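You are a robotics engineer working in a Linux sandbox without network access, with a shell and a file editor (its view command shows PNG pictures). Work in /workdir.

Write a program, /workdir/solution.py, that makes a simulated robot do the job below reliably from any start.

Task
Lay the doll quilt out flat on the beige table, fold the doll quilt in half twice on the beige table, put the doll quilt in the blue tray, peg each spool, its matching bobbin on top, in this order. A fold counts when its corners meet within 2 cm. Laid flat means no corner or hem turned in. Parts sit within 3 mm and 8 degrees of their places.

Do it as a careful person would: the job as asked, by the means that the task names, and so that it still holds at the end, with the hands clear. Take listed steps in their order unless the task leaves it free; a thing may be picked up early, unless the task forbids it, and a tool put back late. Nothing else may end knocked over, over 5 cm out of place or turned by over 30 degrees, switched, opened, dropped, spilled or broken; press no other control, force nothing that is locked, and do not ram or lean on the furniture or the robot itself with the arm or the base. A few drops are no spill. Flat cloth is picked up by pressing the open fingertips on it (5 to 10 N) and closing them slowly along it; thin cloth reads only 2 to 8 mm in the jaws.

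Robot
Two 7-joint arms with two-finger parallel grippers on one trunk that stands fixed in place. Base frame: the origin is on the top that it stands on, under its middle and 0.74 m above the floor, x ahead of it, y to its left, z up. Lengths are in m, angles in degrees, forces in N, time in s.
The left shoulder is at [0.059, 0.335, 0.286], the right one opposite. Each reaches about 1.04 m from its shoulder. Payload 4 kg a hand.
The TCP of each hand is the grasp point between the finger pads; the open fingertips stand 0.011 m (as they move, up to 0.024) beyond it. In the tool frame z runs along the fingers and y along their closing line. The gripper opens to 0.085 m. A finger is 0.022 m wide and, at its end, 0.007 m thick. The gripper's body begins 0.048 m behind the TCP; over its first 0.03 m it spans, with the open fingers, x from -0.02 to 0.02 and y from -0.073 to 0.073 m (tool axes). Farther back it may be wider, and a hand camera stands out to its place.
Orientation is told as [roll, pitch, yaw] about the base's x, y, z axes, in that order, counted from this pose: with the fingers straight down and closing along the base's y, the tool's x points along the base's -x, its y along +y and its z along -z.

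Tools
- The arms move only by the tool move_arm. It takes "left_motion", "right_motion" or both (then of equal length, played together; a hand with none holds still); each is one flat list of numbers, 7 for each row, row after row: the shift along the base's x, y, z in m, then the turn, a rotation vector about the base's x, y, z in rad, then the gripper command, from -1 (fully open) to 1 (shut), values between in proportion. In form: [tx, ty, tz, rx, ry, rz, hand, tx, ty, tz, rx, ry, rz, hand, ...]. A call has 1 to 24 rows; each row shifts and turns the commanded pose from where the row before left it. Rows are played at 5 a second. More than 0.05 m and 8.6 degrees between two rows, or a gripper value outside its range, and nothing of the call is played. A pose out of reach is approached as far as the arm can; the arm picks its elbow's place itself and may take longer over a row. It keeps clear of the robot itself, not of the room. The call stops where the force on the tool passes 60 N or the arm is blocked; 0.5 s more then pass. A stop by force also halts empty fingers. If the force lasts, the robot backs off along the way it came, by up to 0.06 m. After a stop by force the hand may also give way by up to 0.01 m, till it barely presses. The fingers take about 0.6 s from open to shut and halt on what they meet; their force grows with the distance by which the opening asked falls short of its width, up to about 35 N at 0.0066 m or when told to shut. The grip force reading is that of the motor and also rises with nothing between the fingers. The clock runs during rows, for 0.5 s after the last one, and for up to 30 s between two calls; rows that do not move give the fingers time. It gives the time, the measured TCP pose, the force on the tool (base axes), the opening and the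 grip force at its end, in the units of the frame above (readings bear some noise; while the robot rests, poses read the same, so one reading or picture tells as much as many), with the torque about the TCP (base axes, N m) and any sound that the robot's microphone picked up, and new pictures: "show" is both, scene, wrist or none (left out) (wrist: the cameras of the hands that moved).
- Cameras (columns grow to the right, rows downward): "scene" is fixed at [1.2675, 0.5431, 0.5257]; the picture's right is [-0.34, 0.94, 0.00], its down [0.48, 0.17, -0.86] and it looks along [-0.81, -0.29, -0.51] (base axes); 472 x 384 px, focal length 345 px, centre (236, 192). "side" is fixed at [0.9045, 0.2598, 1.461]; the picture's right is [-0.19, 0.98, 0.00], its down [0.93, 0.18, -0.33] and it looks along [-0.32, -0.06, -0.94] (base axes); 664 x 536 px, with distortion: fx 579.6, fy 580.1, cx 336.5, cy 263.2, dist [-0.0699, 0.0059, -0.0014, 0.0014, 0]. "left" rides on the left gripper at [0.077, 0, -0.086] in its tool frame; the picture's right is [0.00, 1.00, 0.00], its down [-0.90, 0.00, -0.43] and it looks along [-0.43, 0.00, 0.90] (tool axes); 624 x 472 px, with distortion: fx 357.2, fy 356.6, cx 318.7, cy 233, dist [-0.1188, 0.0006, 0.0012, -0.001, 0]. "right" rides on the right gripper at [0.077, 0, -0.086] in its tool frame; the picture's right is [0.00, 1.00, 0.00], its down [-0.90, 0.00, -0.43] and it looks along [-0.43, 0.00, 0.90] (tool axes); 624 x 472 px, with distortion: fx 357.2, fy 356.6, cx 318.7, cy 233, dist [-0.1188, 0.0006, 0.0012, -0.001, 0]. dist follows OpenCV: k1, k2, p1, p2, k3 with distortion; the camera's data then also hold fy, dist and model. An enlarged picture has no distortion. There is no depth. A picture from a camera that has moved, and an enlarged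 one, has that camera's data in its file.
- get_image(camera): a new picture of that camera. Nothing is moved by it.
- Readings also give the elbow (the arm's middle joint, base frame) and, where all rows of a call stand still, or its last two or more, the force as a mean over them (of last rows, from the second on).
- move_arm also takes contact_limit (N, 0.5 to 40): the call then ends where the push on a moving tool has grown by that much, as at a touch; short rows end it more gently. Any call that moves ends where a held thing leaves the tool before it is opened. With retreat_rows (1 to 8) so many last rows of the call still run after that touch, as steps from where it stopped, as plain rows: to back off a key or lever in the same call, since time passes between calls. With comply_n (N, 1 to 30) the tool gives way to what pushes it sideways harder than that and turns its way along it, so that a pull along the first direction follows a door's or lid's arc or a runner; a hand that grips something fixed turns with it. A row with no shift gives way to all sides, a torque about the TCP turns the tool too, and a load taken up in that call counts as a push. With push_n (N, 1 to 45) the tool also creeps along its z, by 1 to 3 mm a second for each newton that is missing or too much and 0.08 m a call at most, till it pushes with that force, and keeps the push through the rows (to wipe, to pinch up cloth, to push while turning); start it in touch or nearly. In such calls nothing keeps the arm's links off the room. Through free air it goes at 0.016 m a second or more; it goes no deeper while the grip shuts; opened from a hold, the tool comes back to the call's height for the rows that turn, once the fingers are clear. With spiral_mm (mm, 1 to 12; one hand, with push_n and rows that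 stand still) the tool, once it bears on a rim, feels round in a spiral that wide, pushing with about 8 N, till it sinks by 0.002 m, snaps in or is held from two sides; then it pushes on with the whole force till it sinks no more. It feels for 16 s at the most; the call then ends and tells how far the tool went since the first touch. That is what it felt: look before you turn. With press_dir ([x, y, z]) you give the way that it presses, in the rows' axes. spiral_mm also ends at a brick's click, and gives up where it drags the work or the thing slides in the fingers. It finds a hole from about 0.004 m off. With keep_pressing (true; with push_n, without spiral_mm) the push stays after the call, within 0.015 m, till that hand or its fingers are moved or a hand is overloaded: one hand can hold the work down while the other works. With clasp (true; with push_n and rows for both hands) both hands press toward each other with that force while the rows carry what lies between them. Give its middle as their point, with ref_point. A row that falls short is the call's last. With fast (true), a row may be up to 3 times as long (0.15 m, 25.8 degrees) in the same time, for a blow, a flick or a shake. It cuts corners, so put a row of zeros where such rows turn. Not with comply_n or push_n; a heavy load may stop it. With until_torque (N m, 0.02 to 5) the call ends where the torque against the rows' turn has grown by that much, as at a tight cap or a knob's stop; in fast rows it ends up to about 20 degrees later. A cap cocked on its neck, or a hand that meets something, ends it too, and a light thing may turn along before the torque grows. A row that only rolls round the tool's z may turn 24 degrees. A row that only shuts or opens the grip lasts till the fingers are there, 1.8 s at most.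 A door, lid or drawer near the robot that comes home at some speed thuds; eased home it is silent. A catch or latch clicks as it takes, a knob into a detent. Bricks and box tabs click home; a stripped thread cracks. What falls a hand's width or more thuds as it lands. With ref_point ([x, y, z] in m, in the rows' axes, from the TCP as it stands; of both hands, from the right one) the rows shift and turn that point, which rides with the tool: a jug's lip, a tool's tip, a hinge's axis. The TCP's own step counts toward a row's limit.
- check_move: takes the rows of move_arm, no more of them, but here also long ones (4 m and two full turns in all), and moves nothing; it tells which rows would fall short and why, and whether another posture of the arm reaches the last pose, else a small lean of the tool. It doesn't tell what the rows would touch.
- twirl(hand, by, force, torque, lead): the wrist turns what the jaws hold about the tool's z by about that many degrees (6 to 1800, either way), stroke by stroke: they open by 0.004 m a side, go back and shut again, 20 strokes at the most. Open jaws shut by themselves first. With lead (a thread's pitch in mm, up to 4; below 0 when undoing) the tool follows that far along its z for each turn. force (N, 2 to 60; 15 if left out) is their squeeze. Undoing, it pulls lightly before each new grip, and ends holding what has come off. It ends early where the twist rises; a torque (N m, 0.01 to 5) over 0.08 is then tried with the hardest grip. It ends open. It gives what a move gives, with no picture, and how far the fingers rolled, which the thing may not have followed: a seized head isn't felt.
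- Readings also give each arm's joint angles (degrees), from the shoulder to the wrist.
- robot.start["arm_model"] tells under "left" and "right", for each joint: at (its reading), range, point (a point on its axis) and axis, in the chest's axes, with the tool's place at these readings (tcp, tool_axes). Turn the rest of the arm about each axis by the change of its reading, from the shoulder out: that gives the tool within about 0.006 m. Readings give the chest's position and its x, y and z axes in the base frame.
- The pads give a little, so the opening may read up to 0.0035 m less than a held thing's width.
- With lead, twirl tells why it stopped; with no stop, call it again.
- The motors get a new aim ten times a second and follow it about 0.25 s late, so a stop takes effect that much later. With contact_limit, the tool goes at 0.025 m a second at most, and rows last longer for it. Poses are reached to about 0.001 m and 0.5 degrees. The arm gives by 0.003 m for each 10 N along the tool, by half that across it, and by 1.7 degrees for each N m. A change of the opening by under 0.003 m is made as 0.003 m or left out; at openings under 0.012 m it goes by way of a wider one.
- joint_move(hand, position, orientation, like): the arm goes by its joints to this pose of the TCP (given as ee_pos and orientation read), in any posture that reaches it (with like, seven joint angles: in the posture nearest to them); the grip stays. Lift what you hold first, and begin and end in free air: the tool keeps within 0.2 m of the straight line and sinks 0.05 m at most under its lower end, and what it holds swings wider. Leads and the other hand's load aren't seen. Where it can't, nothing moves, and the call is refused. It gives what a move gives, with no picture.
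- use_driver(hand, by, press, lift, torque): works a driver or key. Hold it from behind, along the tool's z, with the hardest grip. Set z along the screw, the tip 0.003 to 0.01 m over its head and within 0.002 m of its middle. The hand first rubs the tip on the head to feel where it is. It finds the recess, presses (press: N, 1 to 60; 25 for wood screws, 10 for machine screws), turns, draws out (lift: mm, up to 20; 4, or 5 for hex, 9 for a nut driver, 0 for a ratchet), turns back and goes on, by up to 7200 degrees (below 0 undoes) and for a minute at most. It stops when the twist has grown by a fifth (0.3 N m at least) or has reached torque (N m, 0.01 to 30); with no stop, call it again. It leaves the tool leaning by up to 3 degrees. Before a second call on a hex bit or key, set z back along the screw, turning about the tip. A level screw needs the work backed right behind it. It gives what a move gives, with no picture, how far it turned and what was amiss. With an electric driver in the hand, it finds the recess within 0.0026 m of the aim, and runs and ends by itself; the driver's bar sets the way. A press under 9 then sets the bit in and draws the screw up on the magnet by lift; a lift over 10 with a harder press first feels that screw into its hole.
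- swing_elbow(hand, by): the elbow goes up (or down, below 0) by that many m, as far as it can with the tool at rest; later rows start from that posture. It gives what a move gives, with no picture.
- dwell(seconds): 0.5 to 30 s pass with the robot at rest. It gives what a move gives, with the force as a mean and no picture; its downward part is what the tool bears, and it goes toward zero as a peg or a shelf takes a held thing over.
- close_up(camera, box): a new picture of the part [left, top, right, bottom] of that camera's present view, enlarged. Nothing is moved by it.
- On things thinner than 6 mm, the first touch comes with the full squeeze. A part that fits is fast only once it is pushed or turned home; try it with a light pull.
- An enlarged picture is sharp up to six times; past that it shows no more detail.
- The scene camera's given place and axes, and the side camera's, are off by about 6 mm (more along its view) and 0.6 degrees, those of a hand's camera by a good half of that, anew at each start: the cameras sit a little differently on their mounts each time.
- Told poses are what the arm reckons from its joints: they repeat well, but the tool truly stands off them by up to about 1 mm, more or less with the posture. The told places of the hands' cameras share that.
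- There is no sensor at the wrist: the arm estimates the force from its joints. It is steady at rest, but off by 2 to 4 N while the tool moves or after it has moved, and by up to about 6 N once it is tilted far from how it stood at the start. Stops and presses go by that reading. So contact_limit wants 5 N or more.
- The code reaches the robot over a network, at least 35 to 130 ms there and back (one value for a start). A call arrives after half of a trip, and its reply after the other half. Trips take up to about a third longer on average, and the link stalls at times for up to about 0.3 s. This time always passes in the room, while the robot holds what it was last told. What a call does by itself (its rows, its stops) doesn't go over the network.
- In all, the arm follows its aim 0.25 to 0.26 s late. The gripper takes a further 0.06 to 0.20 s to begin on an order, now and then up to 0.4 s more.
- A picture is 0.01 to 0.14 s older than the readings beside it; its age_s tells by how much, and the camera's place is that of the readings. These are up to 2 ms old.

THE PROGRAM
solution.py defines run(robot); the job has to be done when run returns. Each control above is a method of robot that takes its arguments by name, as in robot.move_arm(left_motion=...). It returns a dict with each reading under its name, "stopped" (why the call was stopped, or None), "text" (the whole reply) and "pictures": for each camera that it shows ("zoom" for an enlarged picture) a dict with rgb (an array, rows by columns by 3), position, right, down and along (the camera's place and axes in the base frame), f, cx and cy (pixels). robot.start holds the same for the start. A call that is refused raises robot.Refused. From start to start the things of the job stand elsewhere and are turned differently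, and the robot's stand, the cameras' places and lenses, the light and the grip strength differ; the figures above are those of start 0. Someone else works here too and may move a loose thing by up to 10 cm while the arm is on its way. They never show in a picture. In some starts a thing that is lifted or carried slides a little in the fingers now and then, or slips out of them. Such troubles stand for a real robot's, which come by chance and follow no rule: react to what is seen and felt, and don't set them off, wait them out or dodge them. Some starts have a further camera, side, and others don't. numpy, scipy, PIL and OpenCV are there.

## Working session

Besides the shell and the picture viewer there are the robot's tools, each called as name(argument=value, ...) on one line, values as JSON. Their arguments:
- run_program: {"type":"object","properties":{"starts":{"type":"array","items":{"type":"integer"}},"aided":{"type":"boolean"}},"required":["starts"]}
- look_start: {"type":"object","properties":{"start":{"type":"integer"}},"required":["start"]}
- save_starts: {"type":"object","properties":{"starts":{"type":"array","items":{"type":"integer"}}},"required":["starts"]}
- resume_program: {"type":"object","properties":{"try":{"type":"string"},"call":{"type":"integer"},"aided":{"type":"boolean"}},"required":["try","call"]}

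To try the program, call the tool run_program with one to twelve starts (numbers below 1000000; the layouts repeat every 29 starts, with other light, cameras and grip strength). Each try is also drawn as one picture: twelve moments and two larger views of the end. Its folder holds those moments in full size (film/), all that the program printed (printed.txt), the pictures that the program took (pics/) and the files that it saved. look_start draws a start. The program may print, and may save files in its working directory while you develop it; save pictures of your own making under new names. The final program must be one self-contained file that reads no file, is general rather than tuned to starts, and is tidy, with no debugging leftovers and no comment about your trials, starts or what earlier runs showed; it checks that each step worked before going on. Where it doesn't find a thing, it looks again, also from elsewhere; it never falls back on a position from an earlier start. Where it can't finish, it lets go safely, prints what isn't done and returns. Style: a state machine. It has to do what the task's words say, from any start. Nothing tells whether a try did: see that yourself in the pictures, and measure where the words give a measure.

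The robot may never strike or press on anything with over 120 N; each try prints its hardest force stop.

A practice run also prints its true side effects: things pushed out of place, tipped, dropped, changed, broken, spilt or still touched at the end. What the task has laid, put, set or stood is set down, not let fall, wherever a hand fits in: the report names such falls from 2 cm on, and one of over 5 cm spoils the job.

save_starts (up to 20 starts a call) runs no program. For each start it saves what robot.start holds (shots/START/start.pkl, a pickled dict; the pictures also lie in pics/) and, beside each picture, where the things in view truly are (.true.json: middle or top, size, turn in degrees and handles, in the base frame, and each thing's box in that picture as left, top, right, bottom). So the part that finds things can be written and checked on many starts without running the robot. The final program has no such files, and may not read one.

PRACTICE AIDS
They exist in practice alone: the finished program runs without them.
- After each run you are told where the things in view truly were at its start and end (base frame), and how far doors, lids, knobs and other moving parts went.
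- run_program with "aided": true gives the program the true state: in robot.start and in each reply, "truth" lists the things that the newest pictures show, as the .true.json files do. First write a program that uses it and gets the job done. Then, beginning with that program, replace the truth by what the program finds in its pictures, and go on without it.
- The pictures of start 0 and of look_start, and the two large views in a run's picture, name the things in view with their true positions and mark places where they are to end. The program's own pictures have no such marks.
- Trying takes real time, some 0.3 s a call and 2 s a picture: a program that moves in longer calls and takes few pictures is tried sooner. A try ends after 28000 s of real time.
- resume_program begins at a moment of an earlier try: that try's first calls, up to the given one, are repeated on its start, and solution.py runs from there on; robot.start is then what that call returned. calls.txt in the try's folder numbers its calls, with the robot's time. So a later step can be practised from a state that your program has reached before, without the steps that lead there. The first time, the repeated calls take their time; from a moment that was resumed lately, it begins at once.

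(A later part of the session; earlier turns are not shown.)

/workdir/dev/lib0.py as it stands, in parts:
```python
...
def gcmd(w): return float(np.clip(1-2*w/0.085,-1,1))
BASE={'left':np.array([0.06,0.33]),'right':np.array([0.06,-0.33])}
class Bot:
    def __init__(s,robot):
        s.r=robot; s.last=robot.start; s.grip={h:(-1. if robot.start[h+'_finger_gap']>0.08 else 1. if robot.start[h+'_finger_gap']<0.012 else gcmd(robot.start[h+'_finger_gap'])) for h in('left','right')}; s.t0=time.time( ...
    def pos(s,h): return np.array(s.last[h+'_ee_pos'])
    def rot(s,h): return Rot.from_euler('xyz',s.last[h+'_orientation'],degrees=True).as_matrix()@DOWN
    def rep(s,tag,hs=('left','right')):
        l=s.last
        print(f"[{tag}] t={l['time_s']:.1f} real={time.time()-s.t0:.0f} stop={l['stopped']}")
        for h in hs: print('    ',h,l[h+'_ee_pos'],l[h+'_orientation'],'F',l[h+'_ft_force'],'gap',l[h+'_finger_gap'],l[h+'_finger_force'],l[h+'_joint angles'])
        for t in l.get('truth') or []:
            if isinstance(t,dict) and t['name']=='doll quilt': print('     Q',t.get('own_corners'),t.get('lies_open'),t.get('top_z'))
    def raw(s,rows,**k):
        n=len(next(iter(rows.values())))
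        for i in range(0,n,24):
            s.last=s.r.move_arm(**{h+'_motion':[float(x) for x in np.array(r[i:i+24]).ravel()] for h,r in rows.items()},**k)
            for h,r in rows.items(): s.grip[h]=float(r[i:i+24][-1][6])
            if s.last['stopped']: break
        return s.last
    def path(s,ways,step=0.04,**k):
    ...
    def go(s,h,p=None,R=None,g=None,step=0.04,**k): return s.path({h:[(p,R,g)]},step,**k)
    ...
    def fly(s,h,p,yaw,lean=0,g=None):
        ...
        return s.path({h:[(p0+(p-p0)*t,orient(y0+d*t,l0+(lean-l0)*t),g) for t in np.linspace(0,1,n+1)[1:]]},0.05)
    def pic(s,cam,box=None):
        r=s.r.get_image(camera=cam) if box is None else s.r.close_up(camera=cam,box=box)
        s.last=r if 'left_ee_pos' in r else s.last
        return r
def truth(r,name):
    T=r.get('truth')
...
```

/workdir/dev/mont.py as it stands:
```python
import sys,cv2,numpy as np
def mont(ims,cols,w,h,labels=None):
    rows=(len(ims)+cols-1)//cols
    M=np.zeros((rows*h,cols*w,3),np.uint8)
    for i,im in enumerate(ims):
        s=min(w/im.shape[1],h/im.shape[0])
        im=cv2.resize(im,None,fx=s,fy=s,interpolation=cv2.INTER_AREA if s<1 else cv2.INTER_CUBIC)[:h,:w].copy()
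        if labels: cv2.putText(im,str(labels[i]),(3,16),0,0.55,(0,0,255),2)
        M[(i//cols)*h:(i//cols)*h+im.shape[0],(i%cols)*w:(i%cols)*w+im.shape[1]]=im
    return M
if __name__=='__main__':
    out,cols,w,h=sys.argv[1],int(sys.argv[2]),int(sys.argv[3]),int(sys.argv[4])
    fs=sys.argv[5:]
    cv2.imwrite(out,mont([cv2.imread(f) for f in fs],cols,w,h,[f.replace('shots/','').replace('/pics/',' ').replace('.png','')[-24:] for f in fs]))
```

View /workdir/view/b.png

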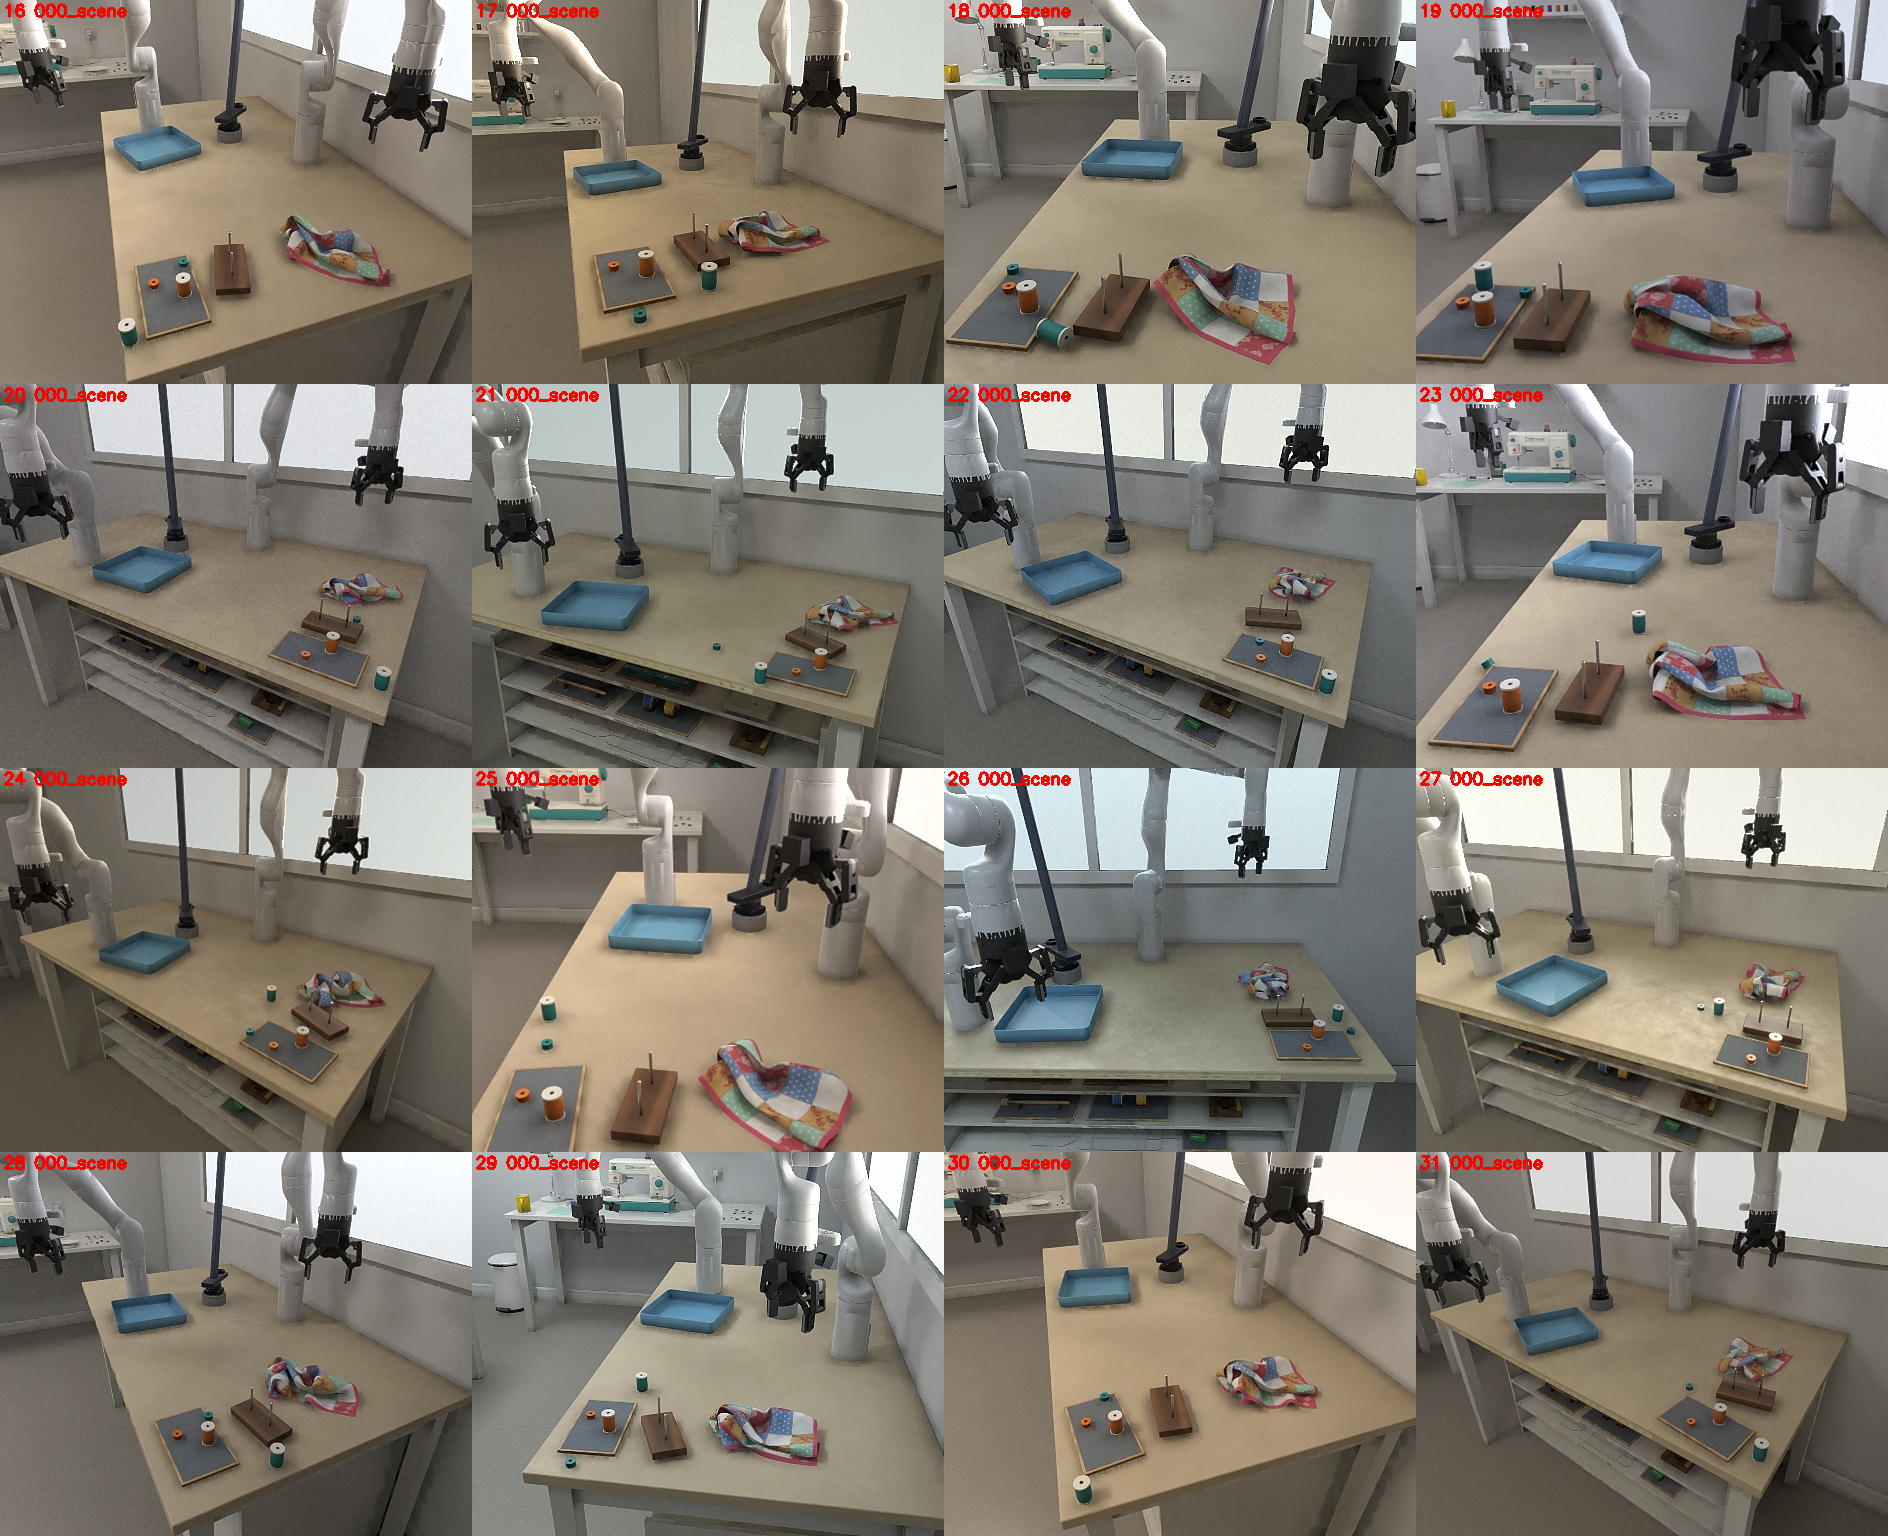

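```bash
cd /workdir; python3 - <<'E'
s=open('dev/mont.py').read()
s=s.replace("    fs=sys.argv[5:]\n","    import os\n    if os.path.exists(out): os.remove(out)\n    fs=[f for f in sys.argv[5:] if os.path.exists(f)]\n")
open('dev/mont.py','w').write(s)
E
python3 dev/mont.py view/b.png 3 468 354 runs/004_start{14,4,18,1}/pics/00[1-9]_left.png runs/004_start18/pics/00[1-9]_scene.png runs/004_start18/pics/01*_right.png
```

```text
(no output)
```

View /workdir/view/b.png

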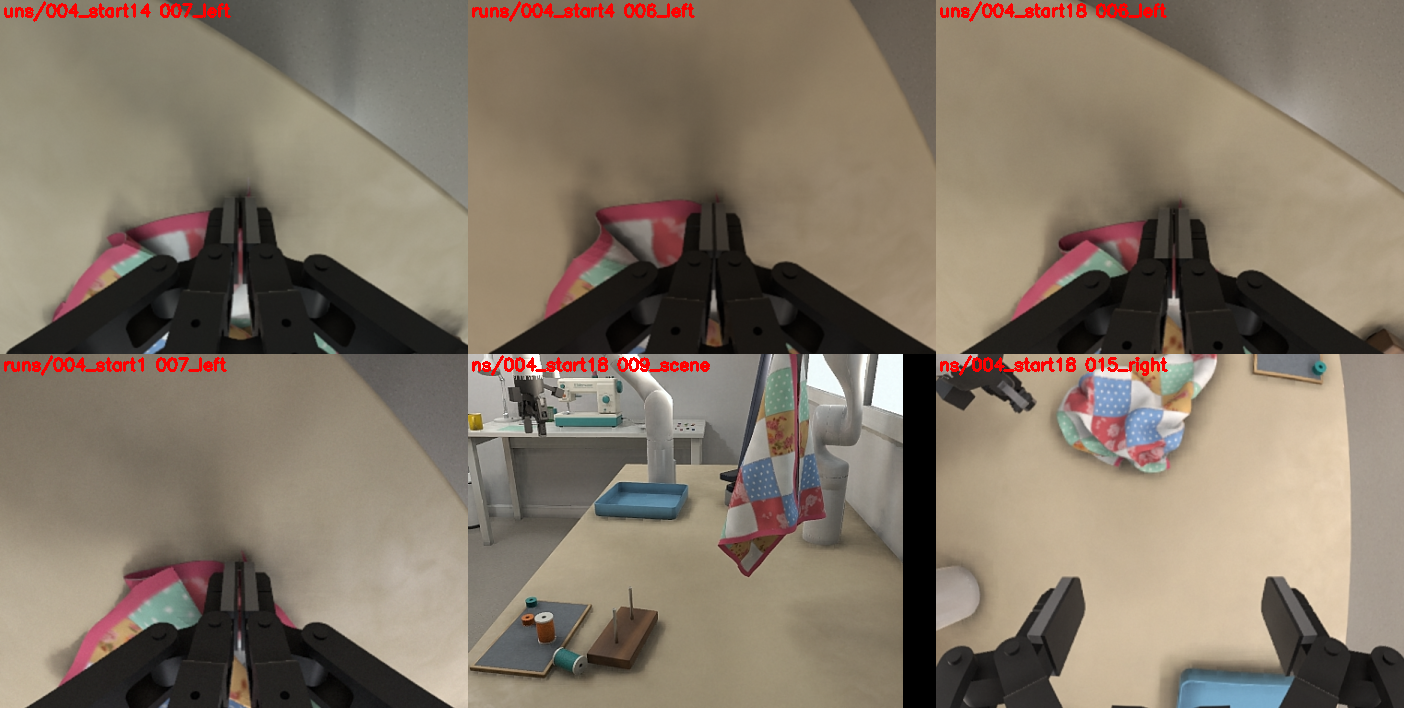

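```bash
cd /workdir; python3 - <<'E'
import pickle
s=open('dev/lib0.py').read()
s=s.replace("class Bot:","LOG=open('log.txt','w')\ndef log(*a): print(*a,file=LOG,flush=True)\nclass Bot:")
s=s.replace('''print(f"[{tag}]''','''log(f"[{tag}]''').replace("print('    ',h","log('    ',h").replace("print('     Q'","log('     Q'").replace("stop={l['stopped']}","stop={str(l['stopped'])[:70]}")
s=s.replace("def pic(s,cam,box=None):","def pic(s,cam,box=None,tag=None):").replace("        return r\ndef truth","""        if tag:
            p=r['pictures']['zoom' if box else cam]; cv2.imwrite(f'v_{tag}.png',p['rgb'][...,::-1]); pickle.dump((p,r.get('truth'),{k:v for k,v in s.last.items() if k not in('pictures','text')}),open(f'v_{tag}.pkl','wb'))
        return r
def truth""")
ids={tuple(pickle.load(open(f'shots/{i}/start.pkl','rb'))['left_ee_pos']):i for i in range(32)}
s+=f"IDS={ids}\ndef start_id(robot): return IDS.get(tuple(robot.start['left_ee_pos']),-1)\n"
open('dev/lib0.py','w').write(s)
E
cat > dev/e2.py <<'E'
def pinch(b,h,g,yaw,w=0.04,n=4):
    b.fly(h,[g[0],g[1],0.06],yaw,0,gcmd(w))
    b.go(h,[g[0],g[1],0.032],step=0.015)
    b.go(h,[g[0],g[1],0.005],step=0.005,contact_limit=6); b.rep('touch',[h])
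    b.raw({h:[[0,0,0,0,0,0,x] for x in list(np.linspace(b.grip[h],1,n))]},push_n=7); b.rep('closed',[h])
def run(robot):
    b=Bot(robot); sid=start_id(robot)
    v={14:0,4:0,18:0,1:1,2:1,3:1,5:2,6:2,8:2,25:3,23:3,9:3}[sid]
    ang,w,inset=[(0,0.06,0.038),(90,0.06,0.02),(90,0.08,0.03),(0,0.045,0.03)][v]; log('variant',ang,w,inset)
    q=truth(robot.start,'doll quilt'); C=np.array(q['own_corners'])
    c=np.array(q['centre'])
    g=C[3].copy(); d=c-g; d[2]=0; d/=np.linalg.norm(d); g=g+d*inset
    yaw=np.degrees(np.arctan2(d[1],d[0]))-ang
    pinch(b,'left',g,yaw,w)
    b.pic('left',tag='pinch')
    b.path({'left':[([g[0],g[1],0.12],None,None),([0.45,0.5,0.47],None,None)]}); b.rep('up',['left'])
    b.fly('left',[0.42,0.25,0.47],180); b.rep('over',['left'])
    b.pic('scene',tag='hang')
    b.path({'left':[([0.42,0.05,0.47],None,None),([0.42,0.12,0.33],None,None),([0.40,0.45,0.06],None,None)]}); b.rep('laid',['left'])
    b.fly('right',[0.38,0.18,0.3],-135,25); b.rep('look')
    b.pic('right',tag='laid')
E
cat dev/lib0.py dev/e2.py > solution.py
```

```text
(no output)
```

run_program(starts=[14,4,18,1,2,3,5,6,8,25,23,9], aided=true)

```text
start 14: the program ran to its end; ended at 28 s after 11 calls; force stops 0; side effects: dq top is still touched; picture: runs/005_start14/film.png
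truly, at the start (base frame, m): doll quilt middle [0.559, 0.443, 0.014], its own corners [[0.596, 0.449, 0.005], [0.581, 0.383, 0.0], [0.456, 0.534, 0.002], [0.597, 0.6, 0.002]], 33% lying open; beige table top [0.172, 0.082, 0.0], turned 45.0 degrees; basket top [0.21, -0.179, 0.004], turned 38.0 degrees; peg stand middle [0.679, 0.375, 0.042], turned 44.0 degrees; teal quilting spool middle [0.794, 0.43, 0.022], turned -116.0 degrees; teal bobbin middle [0.518, 0.189, 0.006], turned 177.0 degrees; orange quilting spool middle [0.782, 0.286, 0.03], turned 41.0 degrees; orange bobbin middle [0.786, 0.218, 0.014], turned 41.0 degrees; blue tray middle [0.21, -0.179, 0.02], turned 38.0 degrees
truly, at the end (base frame, m): doll quilt middle [0.384, 0.268, 0.012], its own corners [[0.39, 0.209, 0.002], [0.321, 0.077, 0.001], [0.493, 0.192, 0.007], [0.428, 0.462, 0.051]], 42% lying open; beige table top [0.172, 0.082, 0.0], turned 45.0 degrees; basket top [0.21, -0.179, 0.004], turned 38.0 degrees; peg stand middle [0.679, 0.375, 0.042], turned 44.0 degrees; teal quilting spool middle [0.794, 0.43, 0.022], turned -116.0 degrees; teal bobbin middle [0.518, 0.189, 0.006], turned 177.0 degrees; orange quilting spool middle [0.782, 0.286, 0.03], turned 41.0 degrees; orange bobbin middle [0.786, 0.218, 0.014], turned 41.0 degrees; peg stand parts board middle [0.785, 0.253, 0.004], turned 41.0 degrees

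start 4: the program ran to its end; ended at 26 s after 11 calls; force stops 0; side effects: dq top is still touched; picture: runs/005_start4/film.png
truly, at the start (base frame, m): doll quilt middle [0.54, 0.442, 0.02], its own corners [[0.581, 0.455, 0.001], [0.582, 0.329, 0.001], [0.417, 0.462, 0.004], [0.532, 0.6, 0.001]], 31% lying open; beige table top [0.172, 0.082, 0.0], turned 45.0 degrees; basket top [0.224, -0.158, 0.004], turned 43.0 degrees; peg stand middle [0.658, 0.334, 0.042], turned 38.0 degrees; teal quilting spool middle [0.842, 0.289, 0.03], turned -169.0 degrees; teal bobbin middle [0.632, 0.051, 0.006], turned 83.0 degrees; orange quilting spool middle [0.773, 0.288, 0.03], turned 44.0 degrees; orange bobbin middle [0.781, 0.22, 0.014], turned 44.0 degrees; blue tray middle [0.224, -0.158, 0.02], turned 43.0 degrees
truly, at the end (base frame, m): doll quilt middle [0.429, 0.256, 0.013], its own corners [[0.405, 0.206, 0.013], [0.374, 0.062, 0.001], [0.496, 0.179, 0.001], [0.423, 0.45, 0.063]], 37% lying open; beige table top [0.172, 0.082, 0.0], turned 45.0 degrees; basket top [0.224, -0.158, 0.004], turned 43.0 degrees; peg stand middle [0.658, 0.334, 0.042], turned 38.0 degrees; teal quilting spool middle [0.842, 0.289, 0.03], turned -169.0 degrees; teal bobbin middle [0.632, 0.051, 0.006], turned 83.0 degrees; orange quilting spool middle [0.773, 0.288, 0.03], turned 44.0 degrees; orange bobbin middle [0.781, 0.22, 0.014], turned 44.0 degrees; peg stand parts board middle [0.778, 0.255, 0.004], turned 44.0 degrees

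start 18: the program ran to its end; ended at 28 s after 11 calls; force stops 0; side effects: dq top is still touched; picture: runs/005_start18/film.png
truly, at the start (base frame, m): doll quilt middle [0.553, 0.446, 0.021], its own corners [[0.593, 0.469, 0.001], [0.584, 0.377, 0.001], [0.448, 0.509, 0.003], [0.599, 0.592, 0.002]], 29% lying open; beige table top [0.172, 0.082, 0.0], turned 45.0 degrees; basket top [0.236, -0.192, 0.004], turned 39.0 degrees; peg stand middle [0.682, 0.361, 0.042], turned 35.0 degrees; teal quilting spool middle [0.782, 0.363, 0.013], turned -161.0 degrees; teal bobbin middle [0.755, 0.162, 0.014], turned -110.0 degrees; orange quilting spool middle [0.782, 0.283, 0.03], turned 40.0 degrees; orange bobbin middle [0.784, 0.215, 0.014], turned 40.0 degrees; blue tray middle [0.236, -0.192, 0.02], turned 39.0 degrees
truly, at the end (base frame, m): doll quilt middle [0.4, 0.263, 0.014], its own corners [[0.396, 0.199, 0.013], [0.382, 0.061, 0.001], [0.488, 0.202, 0.002], [0.429, 0.441, 0.05]], 38% lying open; beige table top [0.172, 0.082, 0.0], turned 45.0 degrees; basket top [0.236, -0.192, 0.004], turned 39.0 degrees; peg stand middle [0.682, 0.361, 0.042], turned 35.0 degrees; teal quilting spool middle [0.782, 0.363, 0.013], turned -161.0 degrees; teal bobbin middle [0.755, 0.162, 0.014], turned -110.0 degrees; orange quilting spool middle [0.782, 0.283, 0.03], turned 40.0 degrees; orange bobbin middle [0.784, 0.215, 0.014], turned 40.0 degrees; peg stand parts board middle [0.784, 0.249, 0.004], turned 40.0 degrees

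start 1: the program ran to its end; ended at 29 s after 12 calls; force stops 0; side effects: dq top is still touched; picture: runs/005_start1/film.png
truly, at the start (base frame, m): doll quilt middle [0.49, 0.496, 0.022], its own corners [[0.538, 0.517, 0.001], [0.542, 0.433, 0.001], [0.38, 0.54, 0.001], [0.505, 0.637, 0.002]], 27% lying open; beige table top [0.172, 0.082, 0.0], turned 45.0 degrees; basket top [0.22, -0.191, 0.004], turned 35.0 degrees; peg stand middle [0.665, 0.346, 0.042], turned 39.0 degrees; teal quilting spool middle [0.917, 0.311, 0.022], turned 156.0 degrees; teal bobbin middle [0.698, 0.194, 0.014], turned 106.0 degrees; orange quilting spool middle [0.767, 0.275, 0.03], turned 52.0 degrees; orange bobbin middle [0.783, 0.209, 0.014], turned 52.0 degrees; blue tray middle [0.22, -0.191, 0.02], turned 35.0 degrees
truly, at the end (base frame, m): doll quilt middle [0.417, 0.272, 0.016], its own corners [[0.405, 0.253, 0.014], [0.455, 0.106, 0.001], [0.285, 0.192, 0.001], [0.395, 0.451, 0.037]], 48% lying open; beige table top [0.172, 0.082, 0.0], turned 45.0 degrees; basket top [0.22, -0.191, 0.004], turned 35.0 degrees; peg stand middle [0.665, 0.346, 0.042], turned 39.0 degrees; teal quilting spool middle [0.917, 0.311, 0.022], turned 156.0 degrees; teal bobbin middle [0.698, 0.194, 0.014], turned 106.0 degrees; orange quilting spool middle [0.767, 0.275, 0.03], turned 52.0 degrees; orange bobbin middle [0.783, 0.209, 0.014], turned 52.0 degrees; peg stand parts board middle [0.775, 0.243, 0.004], turned 52.0 degrees

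start 2: the program ran to its end; ended at 29 s after 11 calls; force stops 0; side effects: dq top is still touched; picture: runs/005_start2/film.png
truly, at the start (base frame, m): doll quilt middle [0.535, 0.447, 0.016], its own corners [[0.569, 0.455, 0.006], [0.591, 0.393, 0.001], [0.407, 0.473, 0.008], [0.51, 0.605, 0.002]], 31% lying open; beige table top [0.172, 0.082, 0.0], turned 45.0 degrees; basket top [0.236, -0.164, 0.004], turned 22.0 degrees; peg stand middle [0.696, 0.374, 0.042], turned 57.0 degrees; teal quilting spool middle [0.895, 0.327, 0.022], turned -23.0 degrees; teal bobbin middle [0.633, 0.239, 0.006], turned -6.0 degrees; orange quilting spool middle [0.782, 0.276, 0.03], turned 39.0 degrees; orange bobbin middle [0.784, 0.207, 0.014], turned 39.0 degrees; blue tray middle [0.236, -0.164, 0.02], turned 22.0 degrees
truly, at the end (base frame, m): doll quilt middle [0.396, 0.299, 0.012], its own corners [[0.519, 0.19, 0.001], [0.368, 0.094, 0.003], [0.429, 0.346, 0.001], [0.395, 0.46, 0.018]], 49% lying open; beige table top [0.172, 0.082, 0.0], turned 45.0 degrees; basket top [0.236, -0.164, 0.004], turned 22.0 degrees; peg stand middle [0.696, 0.374, 0.042], turned 57.0 degrees; teal quilting spool middle [0.895, 0.327, 0.022], turned -23.0 degrees; teal bobbin middle [0.633, 0.239, 0.006], turned -6.0 degrees; orange quilting spool middle [0.782, 0.276, 0.03], turned 39.0 degrees; orange bobbin middle [0.784, 0.207, 0.014], turned 39.0 degrees; peg stand parts board middle [0.784, 0.242, 0.004], turned 39.0 degrees

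start 3: the program ran to its end; ended at 33 s after 12 calls; force stops 0; side effects: dq top is still touched; picture: runs/005_start3/film.png
truly, at the start (base frame, m): doll quilt middle [0.556, 0.447, 0.018], its own corners [[0.602, 0.45, 0.001], [0.617, 0.371, 0.001], [0.421, 0.398, 0.001], [0.503, 0.602, 0.001]], 33% lying open; beige table top [0.172, 0.082, 0.0], turned 45.0 degrees; basket top [0.268, -0.142, 0.004], turned 47.0 degrees; peg stand middle [0.683, 0.322, 0.042], turned 47.0 degrees; teal quilting spool middle [0.73, 0.183, 0.03], turned 53.0 degrees; teal bobbin middle [0.792, 0.423, 0.006], turned -108.0 degrees; orange quilting spool middle [0.779, 0.28, 0.03], turned 44.0 degrees; orange bobbin middle [0.786, 0.212, 0.014], turned 44.0 degrees; blue tray middle [0.268, -0.142, 0.02], turned 47.0 degrees
truly, at the end (base frame, m): doll quilt middle [0.413, 0.257, 0.015], its own corners [[0.461, 0.306, 0.001], [0.443, 0.063, 0.005], [0.397, 0.166, 0.016], [0.396, 0.449, 0.036]], 49% lying open; beige table top [0.172, 0.082, 0.0], turned 45.0 degrees; basket top [0.268, -0.142, 0.004], turned 47.0 degrees; peg stand middle [0.683, 0.322, 0.042], turned 47.0 degrees; teal quilting spool middle [0.73, 0.183, 0.03], turned 53.0 degrees; teal bobbin middle [0.792, 0.423, 0.006], turned -108.0 degrees; orange quilting spool middle [0.779, 0.28, 0.03], turned 44.0 degrees; orange bobbin middle [0.786, 0.212, 0.014], turned 44.0 degrees; peg stand parts board middle [0.783, 0.247, 0.004], turned 44.0 degrees; blue tray middle [0.268, -0.142, 0.02], turned 47.0 degrees

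start 5: the program ran to its end; ended at 31 s after 12 calls; force stops 0; side effects: dq top is still touched; picture: runs/005_start5/film.png
truly, at the start (base frame, m): doll quilt middle [0.518, 0.475, 0.017], its own corners [[0.559, 0.481, 0.001], [0.547, 0.397, 0.001], [0.402, 0.548, 0.001], [0.576, 0.619, 0.002]], 29% lying open; beige table top [0.172, 0.082, 0.0], turned 45.0 degrees; basket top [0.269, -0.157, 0.004], turned 45.0 degrees; peg stand middle [0.685, 0.319, 0.042], turned 40.0 degrees; teal quilting spool middle [0.717, 0.188, 0.03], turned 56.0 degrees; teal bobbin middle [0.655, 0.472, 0.006], turned 141.0 degrees; orange quilting spool middle [0.776, 0.282, 0.03], turned 45.0 degrees; orange bobbin middle [0.784, 0.214, 0.014], turned 45.0 degrees; blue tray middle [0.269, -0.157, 0.02], turned 45.0 degrees
truly, at the end (base frame, m): doll quilt middle [0.398, 0.28, 0.014], its own corners [[0.503, 0.316, 0.001], [0.332, 0.078, 0.004], [0.342, 0.237, 0.001], [0.39, 0.462, 0.023]], 48% lying open; beige table top [0.172, 0.082, 0.0], turned 45.0 degrees; basket top [0.269, -0.157, 0.004], turned 45.0 degrees; peg stand middle [0.685, 0.319, 0.042], turned 40.0 degrees; teal quilting spool middle [0.717, 0.188, 0.03], turned 56.0 degrees; teal bobbin middle [0.655, 0.472, 0.006], turned 141.0 degrees; orange quilting spool middle [0.776, 0.282, 0.03], turned 45.0 degrees; orange bobbin middle [0.784, 0.214, 0.014], turned 45.0 degrees; peg stand parts board middle [0.78, 0.249, 0.004], turned 45.0 degrees

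start 6: the program ran to its end; ended at 31 s after 11 calls; force stops 0; side effects: dq top is still touched; picture: runs/005_start6/film.png
truly, at the start (base frame, m): doll quilt middle [0.589, 0.515, 0.021], its own corners [[0.622, 0.528, 0.001], [0.616, 0.432, 0.001], [0.449, 0.504, 0.001], [0.593, 0.672, 0.001]], 30% lying open; beige table top [0.172, 0.082, 0.0], turned 45.0 degrees; basket top [0.228, -0.183, 0.004], turned 59.0 degrees; peg stand middle [0.653, 0.353, 0.042], turned 42.0 degrees; teal quilting spool middle [0.755, 0.406, 0.022], turned -101.0 degrees; teal bobbin middle [0.497, 0.252, 0.006], turned 105.0 degrees; orange quilting spool middle [0.779, 0.289, 0.03], turned 45.0 degrees; orange bobbin middle [0.787, 0.221, 0.014], turned 45.0 degrees; blue tray middle [0.228, -0.183, 0.02], turned 59.0 degrees
truly, at the end (base frame, m): doll quilt middle [0.382, 0.279, 0.016], its own corners [[0.51, 0.209, 0.001], [0.358, 0.077, 0.001], [0.403, 0.292, 0.001], [0.394, 0.451, 0.036]], 47% lying open; beige table top [0.172, 0.082, 0.0], turned 45.0 degrees; basket top [0.228, -0.183, 0.004], turned 59.0 degrees; peg stand middle [0.653, 0.353, 0.042], turned 42.0 degrees; teal quilting spool middle [0.755, 0.406, 0.022], turned -101.0 degrees; teal bobbin middle [0.505, 0.258, 0.006], turned 102.0 degrees; orange quilting spool middle [0.779, 0.289, 0.03], turned 45.0 degrees; orange bobbin middle [0.787, 0.221, 0.014], turned 45.0 degrees; peg stand parts board middle [0.784, 0.256, 0.004], turned 45.0 degrees

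start 8: the program ran to its end; ended at 33 s after 12 calls; force stops 0; side effects: dq top is still touched; picture: runs/005_start8/film.png
truly, at the start (base frame, m): doll quilt middle [0.585, 0.492, 0.021], its own corners [[0.631, 0.51, 0.001], [0.637, 0.38, 0.005], [0.462, 0.483, 0.001], [0.531, 0.645, 0.002]], 29% lying open; beige table top [0.172, 0.082, 0.0], turned 45.0 degrees; basket top [0.227, -0.147, 0.004], turned 41.0 degrees; peg stand middle [0.653, 0.343, 0.042], turned 30.0 degrees; teal quilting spool middle [0.733, 0.193, 0.03], turned -8.0 degrees; teal bobbin middle [0.64, 0.072, 0.006], turned 116.0 degrees; orange quilting spool middle [0.778, 0.298, 0.03], turned 45.0 degrees; orange bobbin middle [0.787, 0.23, 0.014], turned 45.0 degrees; blue tray middle [0.227, -0.147, 0.02], turned 41.0 degrees
truly, at the end (base frame, m): doll quilt middle [0.396, 0.317, 0.015], its own corners [[0.464, 0.266, 0.001], [0.371, 0.113, 0.002], [0.4, 0.397, 0.001], [0.399, 0.451, 0.036]], 44% lying open; beige table top [0.172, 0.082, 0.0], turned 45.0 degrees; basket top [0.227, -0.147, 0.004], turned 41.0 degrees; peg stand middle [0.653, 0.343, 0.042], turned 30.0 degrees; teal quilting spool middle [0.733, 0.193, 0.03], turned -8.0 degrees; teal bobbin middle [0.64, 0.072, 0.006], turned 116.0 degrees; orange quilting spool middle [0.778, 0.298, 0.03], turned 45.0 degrees; orange bobbin middle [0.787, 0.23, 0.014], turned 45.0 degrees; cone stand base middle [0.466, 0.305, -0.227], turned 135.0 degrees; peg stand parts board middle [0.784, 0.264, 0.004], turned 45.0 degrees

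start 25: the program ran to its end; ended at 26 s after 12 calls; force stops 0; side effects: none; picture: runs/005_start25/film.png
truly, at the start (base frame, m): doll quilt middle [0.52, 0.475, 0.018], its own corners [[0.557, 0.473, 0.001], [0.525, 0.395, 0.001], [0.44, 0.576, 0.001], [0.588, 0.61, 0.002]], 28% lying open; beige table top [0.172, 0.082, 0.0], turned 45.0 degrees; basket top [0.216, -0.124, 0.004], turned 38.0 degrees; peg stand middle [0.674, 0.376, 0.042], turned 38.0 degrees; teal quilting spool middle [0.655, 0.048, 0.022], turned -145.0 degrees; teal bobbin middle [0.704, 0.128, 0.006], turned -94.0 degrees; orange quilting spool middle [0.784, 0.3, 0.03], turned 52.0 degrees; orange bobbin middle [0.801, 0.234, 0.014], turned 52.0 degrees; blue tray middle [0.216, -0.124, 0.02], turned 38.0 degrees
truly, at the end (base frame, m): doll quilt middle [0.526, 0.474, 0.017], its own corners [[0.561, 0.47, 0.001], [0.525, 0.395, 0.001], [0.435, 0.581, 0.001], [0.613, 0.598, 0.002]], 29% lying open; beige table top [0.172, 0.082, 0.0], turned 45.0 degrees; basket top [0.216, -0.124, 0.004], turned 38.0 degrees; peg stand middle [0.674, 0.376, 0.042], turned 38.0 degrees; teal quilting spool middle [0.655, 0.048, 0.022], turned -145.0 degrees; teal bobbin middle [0.704, 0.128, 0.006], turned -94.0 degrees; orange quilting spool middle [0.784, 0.3, 0.03], turned 52.0 degrees; orange bobbin middle [0.801, 0.234, 0.014], turned 52.0 degrees; peg stand parts board middle [0.793, 0.268, 0.004], turned 52.0 degrees

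start 23: the program ran to its end; ended at 25 s after 11 calls; force stops 0; side effects: dq top is still touched; picture: runs/005_start23/film.png
truly, at the start (base frame, m): doll quilt middle [0.528, 0.452, 0.019], its own corners [[0.562, 0.46, 0.001], [0.578, 0.383, 0.001], [0.394, 0.448, 0.001], [0.484, 0.609, 0.001]], 31% lying open; beige table top [0.172, 0.082, 0.0], turned 45.0 degrees; basket top [0.254, -0.142, 0.004], turned 28.0 degrees; peg stand middle [0.678, 0.351, 0.042], turned 36.0 degrees; teal quilting spool middle [0.473, 0.231, 0.022], turned -85.0 degrees; teal bobbin middle [0.759, 0.156, 0.01], turned 28.0 degrees; orange quilting spool middle [0.789, 0.306, 0.03], turned 41.0 degrees; orange bobbin middle [0.793, 0.238, 0.014], turned 41.0 degrees; blue tray middle [0.254, -0.142, 0.02], turned 28.0 degrees
truly, at the end (base frame, m): doll quilt middle [0.381, 0.294, 0.014], its own corners [[0.391, 0.216, 0.013], [0.353, 0.114, 0.008], [0.427, 0.346, 0.003], [0.418, 0.394, 0.001]], 37% lying open; beige table top [0.172, 0.082, 0.0], turned 45.0 degrees; basket top [0.254, -0.142, 0.004], turned 28.0 degrees; peg stand middle [0.678, 0.351, 0.042], turned 36.0 degrees; teal quilting spool middle [0.473, 0.231, 0.022], turned -85.0 degrees; teal bobbin middle [0.759, 0.156, 0.01], turned 28.0 degrees; orange quilting spool middle [0.789, 0.306, 0.03], turned 41.0 degrees; orange bobbin middle [0.793, 0.238, 0.014], turned 41.0 degrees; peg stand parts board middle [0.792, 0.273, 0.004], turned 41.0 degrees

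start 9: the program ran to its end; ended at 26 s after 12 calls; force stops 0; side effects: none; picture: runs/005_start9/film.png
truly, at the start (base frame, m): doll quilt middle [0.567, 0.51, 0.017], its own corners [[0.605, 0.537, 0.001], [0.624, 0.43, 0.001], [0.422, 0.529, 0.001], [0.551, 0.659, 0.002]], 27% lying open; beige table top [0.172, 0.082, 0.0], turned 45.0 degrees; basket top [0.211, -0.131, 0.004], turned 77.0 degrees; peg stand middle [0.634, 0.337, 0.042], turned 59.0 degrees; teal quilting spool middle [0.751, 0.199, 0.03], turned 72.0 degrees; teal bobbin middle [0.732, 0.279, 0.014], turned 52.0 degrees; orange quilting spool middle [0.778, 0.296, 0.03], turned 48.0 degrees; orange bobbin middle [0.79, 0.229, 0.014], turned 48.0 degrees; blue tray middle [0.211, -0.131, 0.02], turned 77.0 degrees
truly, at the end (base frame, m): doll quilt middle [0.571, 0.511, 0.016], its own corners [[0.609, 0.537, 0.001], [0.624, 0.43, 0.001], [0.408, 0.514, 0.001], [0.578, 0.663, 0.002]], 30% lying open; beige table top [0.172, 0.082, 0.0], turned 45.0 degrees; basket top [0.211, -0.131, 0.004], turned 77.0 degrees; peg stand middle [0.634, 0.337, 0.042], turned 59.0 degrees; teal quilting spool middle [0.751, 0.199, 0.03], turned 72.0 degrees; teal bobbin middle [0.732, 0.279, 0.014], turned 52.0 degrees; orange quilting spool middle [0.778, 0.296, 0.03], turned 48.0 degrees; orange bobbin middle [0.79, 0.229, 0.014], turned 48.0 degrees; cone stand base middle [0.466, 0.305, -0.227], turned 135.0 degrees; peg stand parts board middle [0.784, 0.263, 0.004], turned 48.0 degrees
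```

```bash
cd /workdir; ls runs/005_start14; for s in 14 4 18 1 2 3 5 6 8 25 23 9; do echo == $s $(grep variant runs/005_start$s/log.txt); grep -A2 '^\[up\|^\[over' runs/005_start$s/log.txt | grep -o 'real.*\|gap [0-9.]* [0-9.]*\|Q.*' | tr '\n' ' '; echo; done;  python3 dev/mont.py view/a.png 4 416 315 $(for s in 14 4 18 1 2 3 5 6 8 25 23 9; do echo runs/005_start$s/v_laid.png; done)
```

```text
calls.txt
film
film.png
log.txt
pics
printed.txt
solution.py
v_hang.pkl
v_hang.png
v_laid.pkl
v_laid.png
v_pinch.pkl
v_pinch.png
== 14 variant 0 0.06 0.038
real=86 stop=None gap 0.002 9.9 Q [[0.438, 0.49, 0.177], [0.463, 0.435, 0.033], [0.457, 0.546, 0.139], [0.447, 0.53, 0.457]] 0.16 0.457 real=99 stop=None gap 0.002 10.7 Q [[0.417, 0.23, 0.18], [0.359, 0.189, 0.041], [0.487, 0.198, 0.152], [0.448, 0.262, 0.462]] 0.16 0.462 
== 4 variant 0 0.06 0.038
real=89 stop=None gap 0.0104 33.7 Q [[0.452, 0.502, 0.145], [0.37, 0.519, 0.014], [0.503, 0.463, 0.152], [0.447, 0.517, 0.467]] 0.17 0.467 real=109 stop=None gap 0.0015 37.6 Q [[0.423, 0.26, 0.152], [0.345, 0.257, 0.018], [0.502, 0.258, 0.142], [0.442, 0.251, 0.47]] 0.18 0.47 
== 18 variant 0 0.06 0.038
real=83 stop=None gap 0.0021 14.4 Q [[0.412, 0.509, 0.173], [0.424, 0.428, 0.028], [0.485, 0.532, 0.14], [0.466, 0.522, 0.454]] 0.15 0.454 real=95 stop=None gap 0.0021 14.5 Q [[0.412, 0.251, 0.174], [0.345, 0.226, 0.033], [0.434, 0.176, 0.152], [0.447, 0.239, 0.459]] 0.14 0.459 
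== 1 variant 90 0.06 0.02
real=73 stop=None gap 0.002 37.7 Q [[0.452, 0.532, 0.18], [0.464, 0.49, 0.018], [0.352, 0.521, 0.142], [0.442, 0.501, 0.438]] 0.13 0.448 real=81 stop=None gap 0.002 37.5 Q [[0.415, 0.256, 0.189], [0.416, 0.218, 0.027], [0.32, 0.242, 0.151], [0.413, 0.25, 0.447]] 0.13 0.456 
== 2 variant 90 0.06 0.02
real=88 stop=None gap 0.0025 4.1 Q [[0.556, 0.519, 0.179], [0.431, 0.433, 0.083], [0.438, 0.538, 0.27], [0.443, 0.513, 0.427]] 0.14 0.466 real=97 stop=None gap 0.0025 3.9 Q [[0.528, 0.239, 0.185], [0.392, 0.157, 0.094], [0.42, 0.276, 0.275], [0.414, 0.262, 0.431]] 0.15 0.471 
== 3 variant 90 0.06 0.02
real=86 stop=None gap 0.0029 3.2 Q [[0.484, 0.553, 0.175], [0.441, 0.49, 0.02], [0.46, 0.444, 0.173], [0.444, 0.498, 0.44]] 0.15 0.456 real=97 stop=None gap 0.0029 3.6 Q [[0.426, 0.288, 0.182], [0.417, 0.268, 0.022], [0.405, 0.213, 0.172], [0.417, 0.251, 0.444]] 0.14 0.46 
== 5 variant 90 0.08 0.03
real=120 stop=None gap 0.0027 8.4 Q [[0.509, 0.549, 0.214], [0.391, 0.439, 0.056], [0.361, 0.59, 0.172], [0.445, 0.51, 0.427]] 0.16 0.45 real=131 stop=None gap 0.0027 7.4 Q [[0.437, 0.271, 0.212], [0.385, 0.144, 0.07], [0.321, 0.266, 0.17], [0.414, 0.258, 0.432]] 0.17 0.456 
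== 6 variant 90 0.08 0.03
real=126 stop=None gap 0.0027 9.0 Q [[0.529, 0.477, 0.183], [0.457, 0.463, 0.047], [0.354, 0.561, 0.169], [0.441, 0.501, 0.436]] 0.14 0.452 real=137 stop=None gap 0.0027 9.1 Q [[0.49, 0.205, 0.192], [0.419, 0.178, 0.06], [0.325, 0.276, 0.173], [0.412, 0.251, 0.445]] 0.14 0.461 
== 8 variant 90 0.08 0.03
real=120 stop=None gap 0.0027 4.9 Q [[0.51, 0.589, 0.194], [0.446, 0.428, 0.102], [0.433, 0.514, 0.287], [0.445, 0.499, 0.438]] 0.14 0.467 real=130 stop=None gap 0.0027 4.4 Q [[0.487, 0.293, 0.192], [0.386, 0.156, 0.116], [0.396, 0.254, 0.291], [0.417, 0.25, 0.444]] 0.16 0.474 
== 25 variant 0 0.045 0.03
real=50 stop=None gap 0.0 29.4 Q [[0.561, 0.47, 0.001], [0.525, 0.395, 0.001], [0.435, 0.581, 0.001], [0.613, 0.598, 0.002]] 0.29 0.06 real=54 stop=None gap 0.0 29.8 Q [[0.561, 0.47, 0.001], [0.525, 0.395, 0.001], [0.435, 0.581, 0.001], [0.613, 0.598, 0.002]] 0.29 0.06 
== 23 variant 0 0.045 0.03
real=100 stop=None gap 0.0017 37.4 Q [[0.454, 0.454, 0.129], [0.495, 0.451, 0.097], [0.424, 0.512, 0.261], [0.429, 0.536, 0.346]] 0.12 0.449 real=120 stop=None gap 0.0003 37.7 Q [[0.38, 0.258, 0.128], [0.349, 0.219, 0.1], [0.436, 0.242, 0.266], [0.458, 0.258, 0.341]] 0.13 0.451 
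== 9 variant 0 0.045 0.03
real=61 stop=None gap 0.0 34.3 Q [[0.609, 0.537, 0.001], [0.624, 0.43, 0.001], [0.408, 0.514, 0.001], [0.578, 0.663, 0.002]] 0.3 0.057 real=67 stop=None gap 0.0 34.5 Q [[0.609, 0.537, 0.001], [0.624, 0.43, 0.001], [0.408, 0.514, 0.001], [0.578, 0.663, 0.002]] 0.3 0.057 
```

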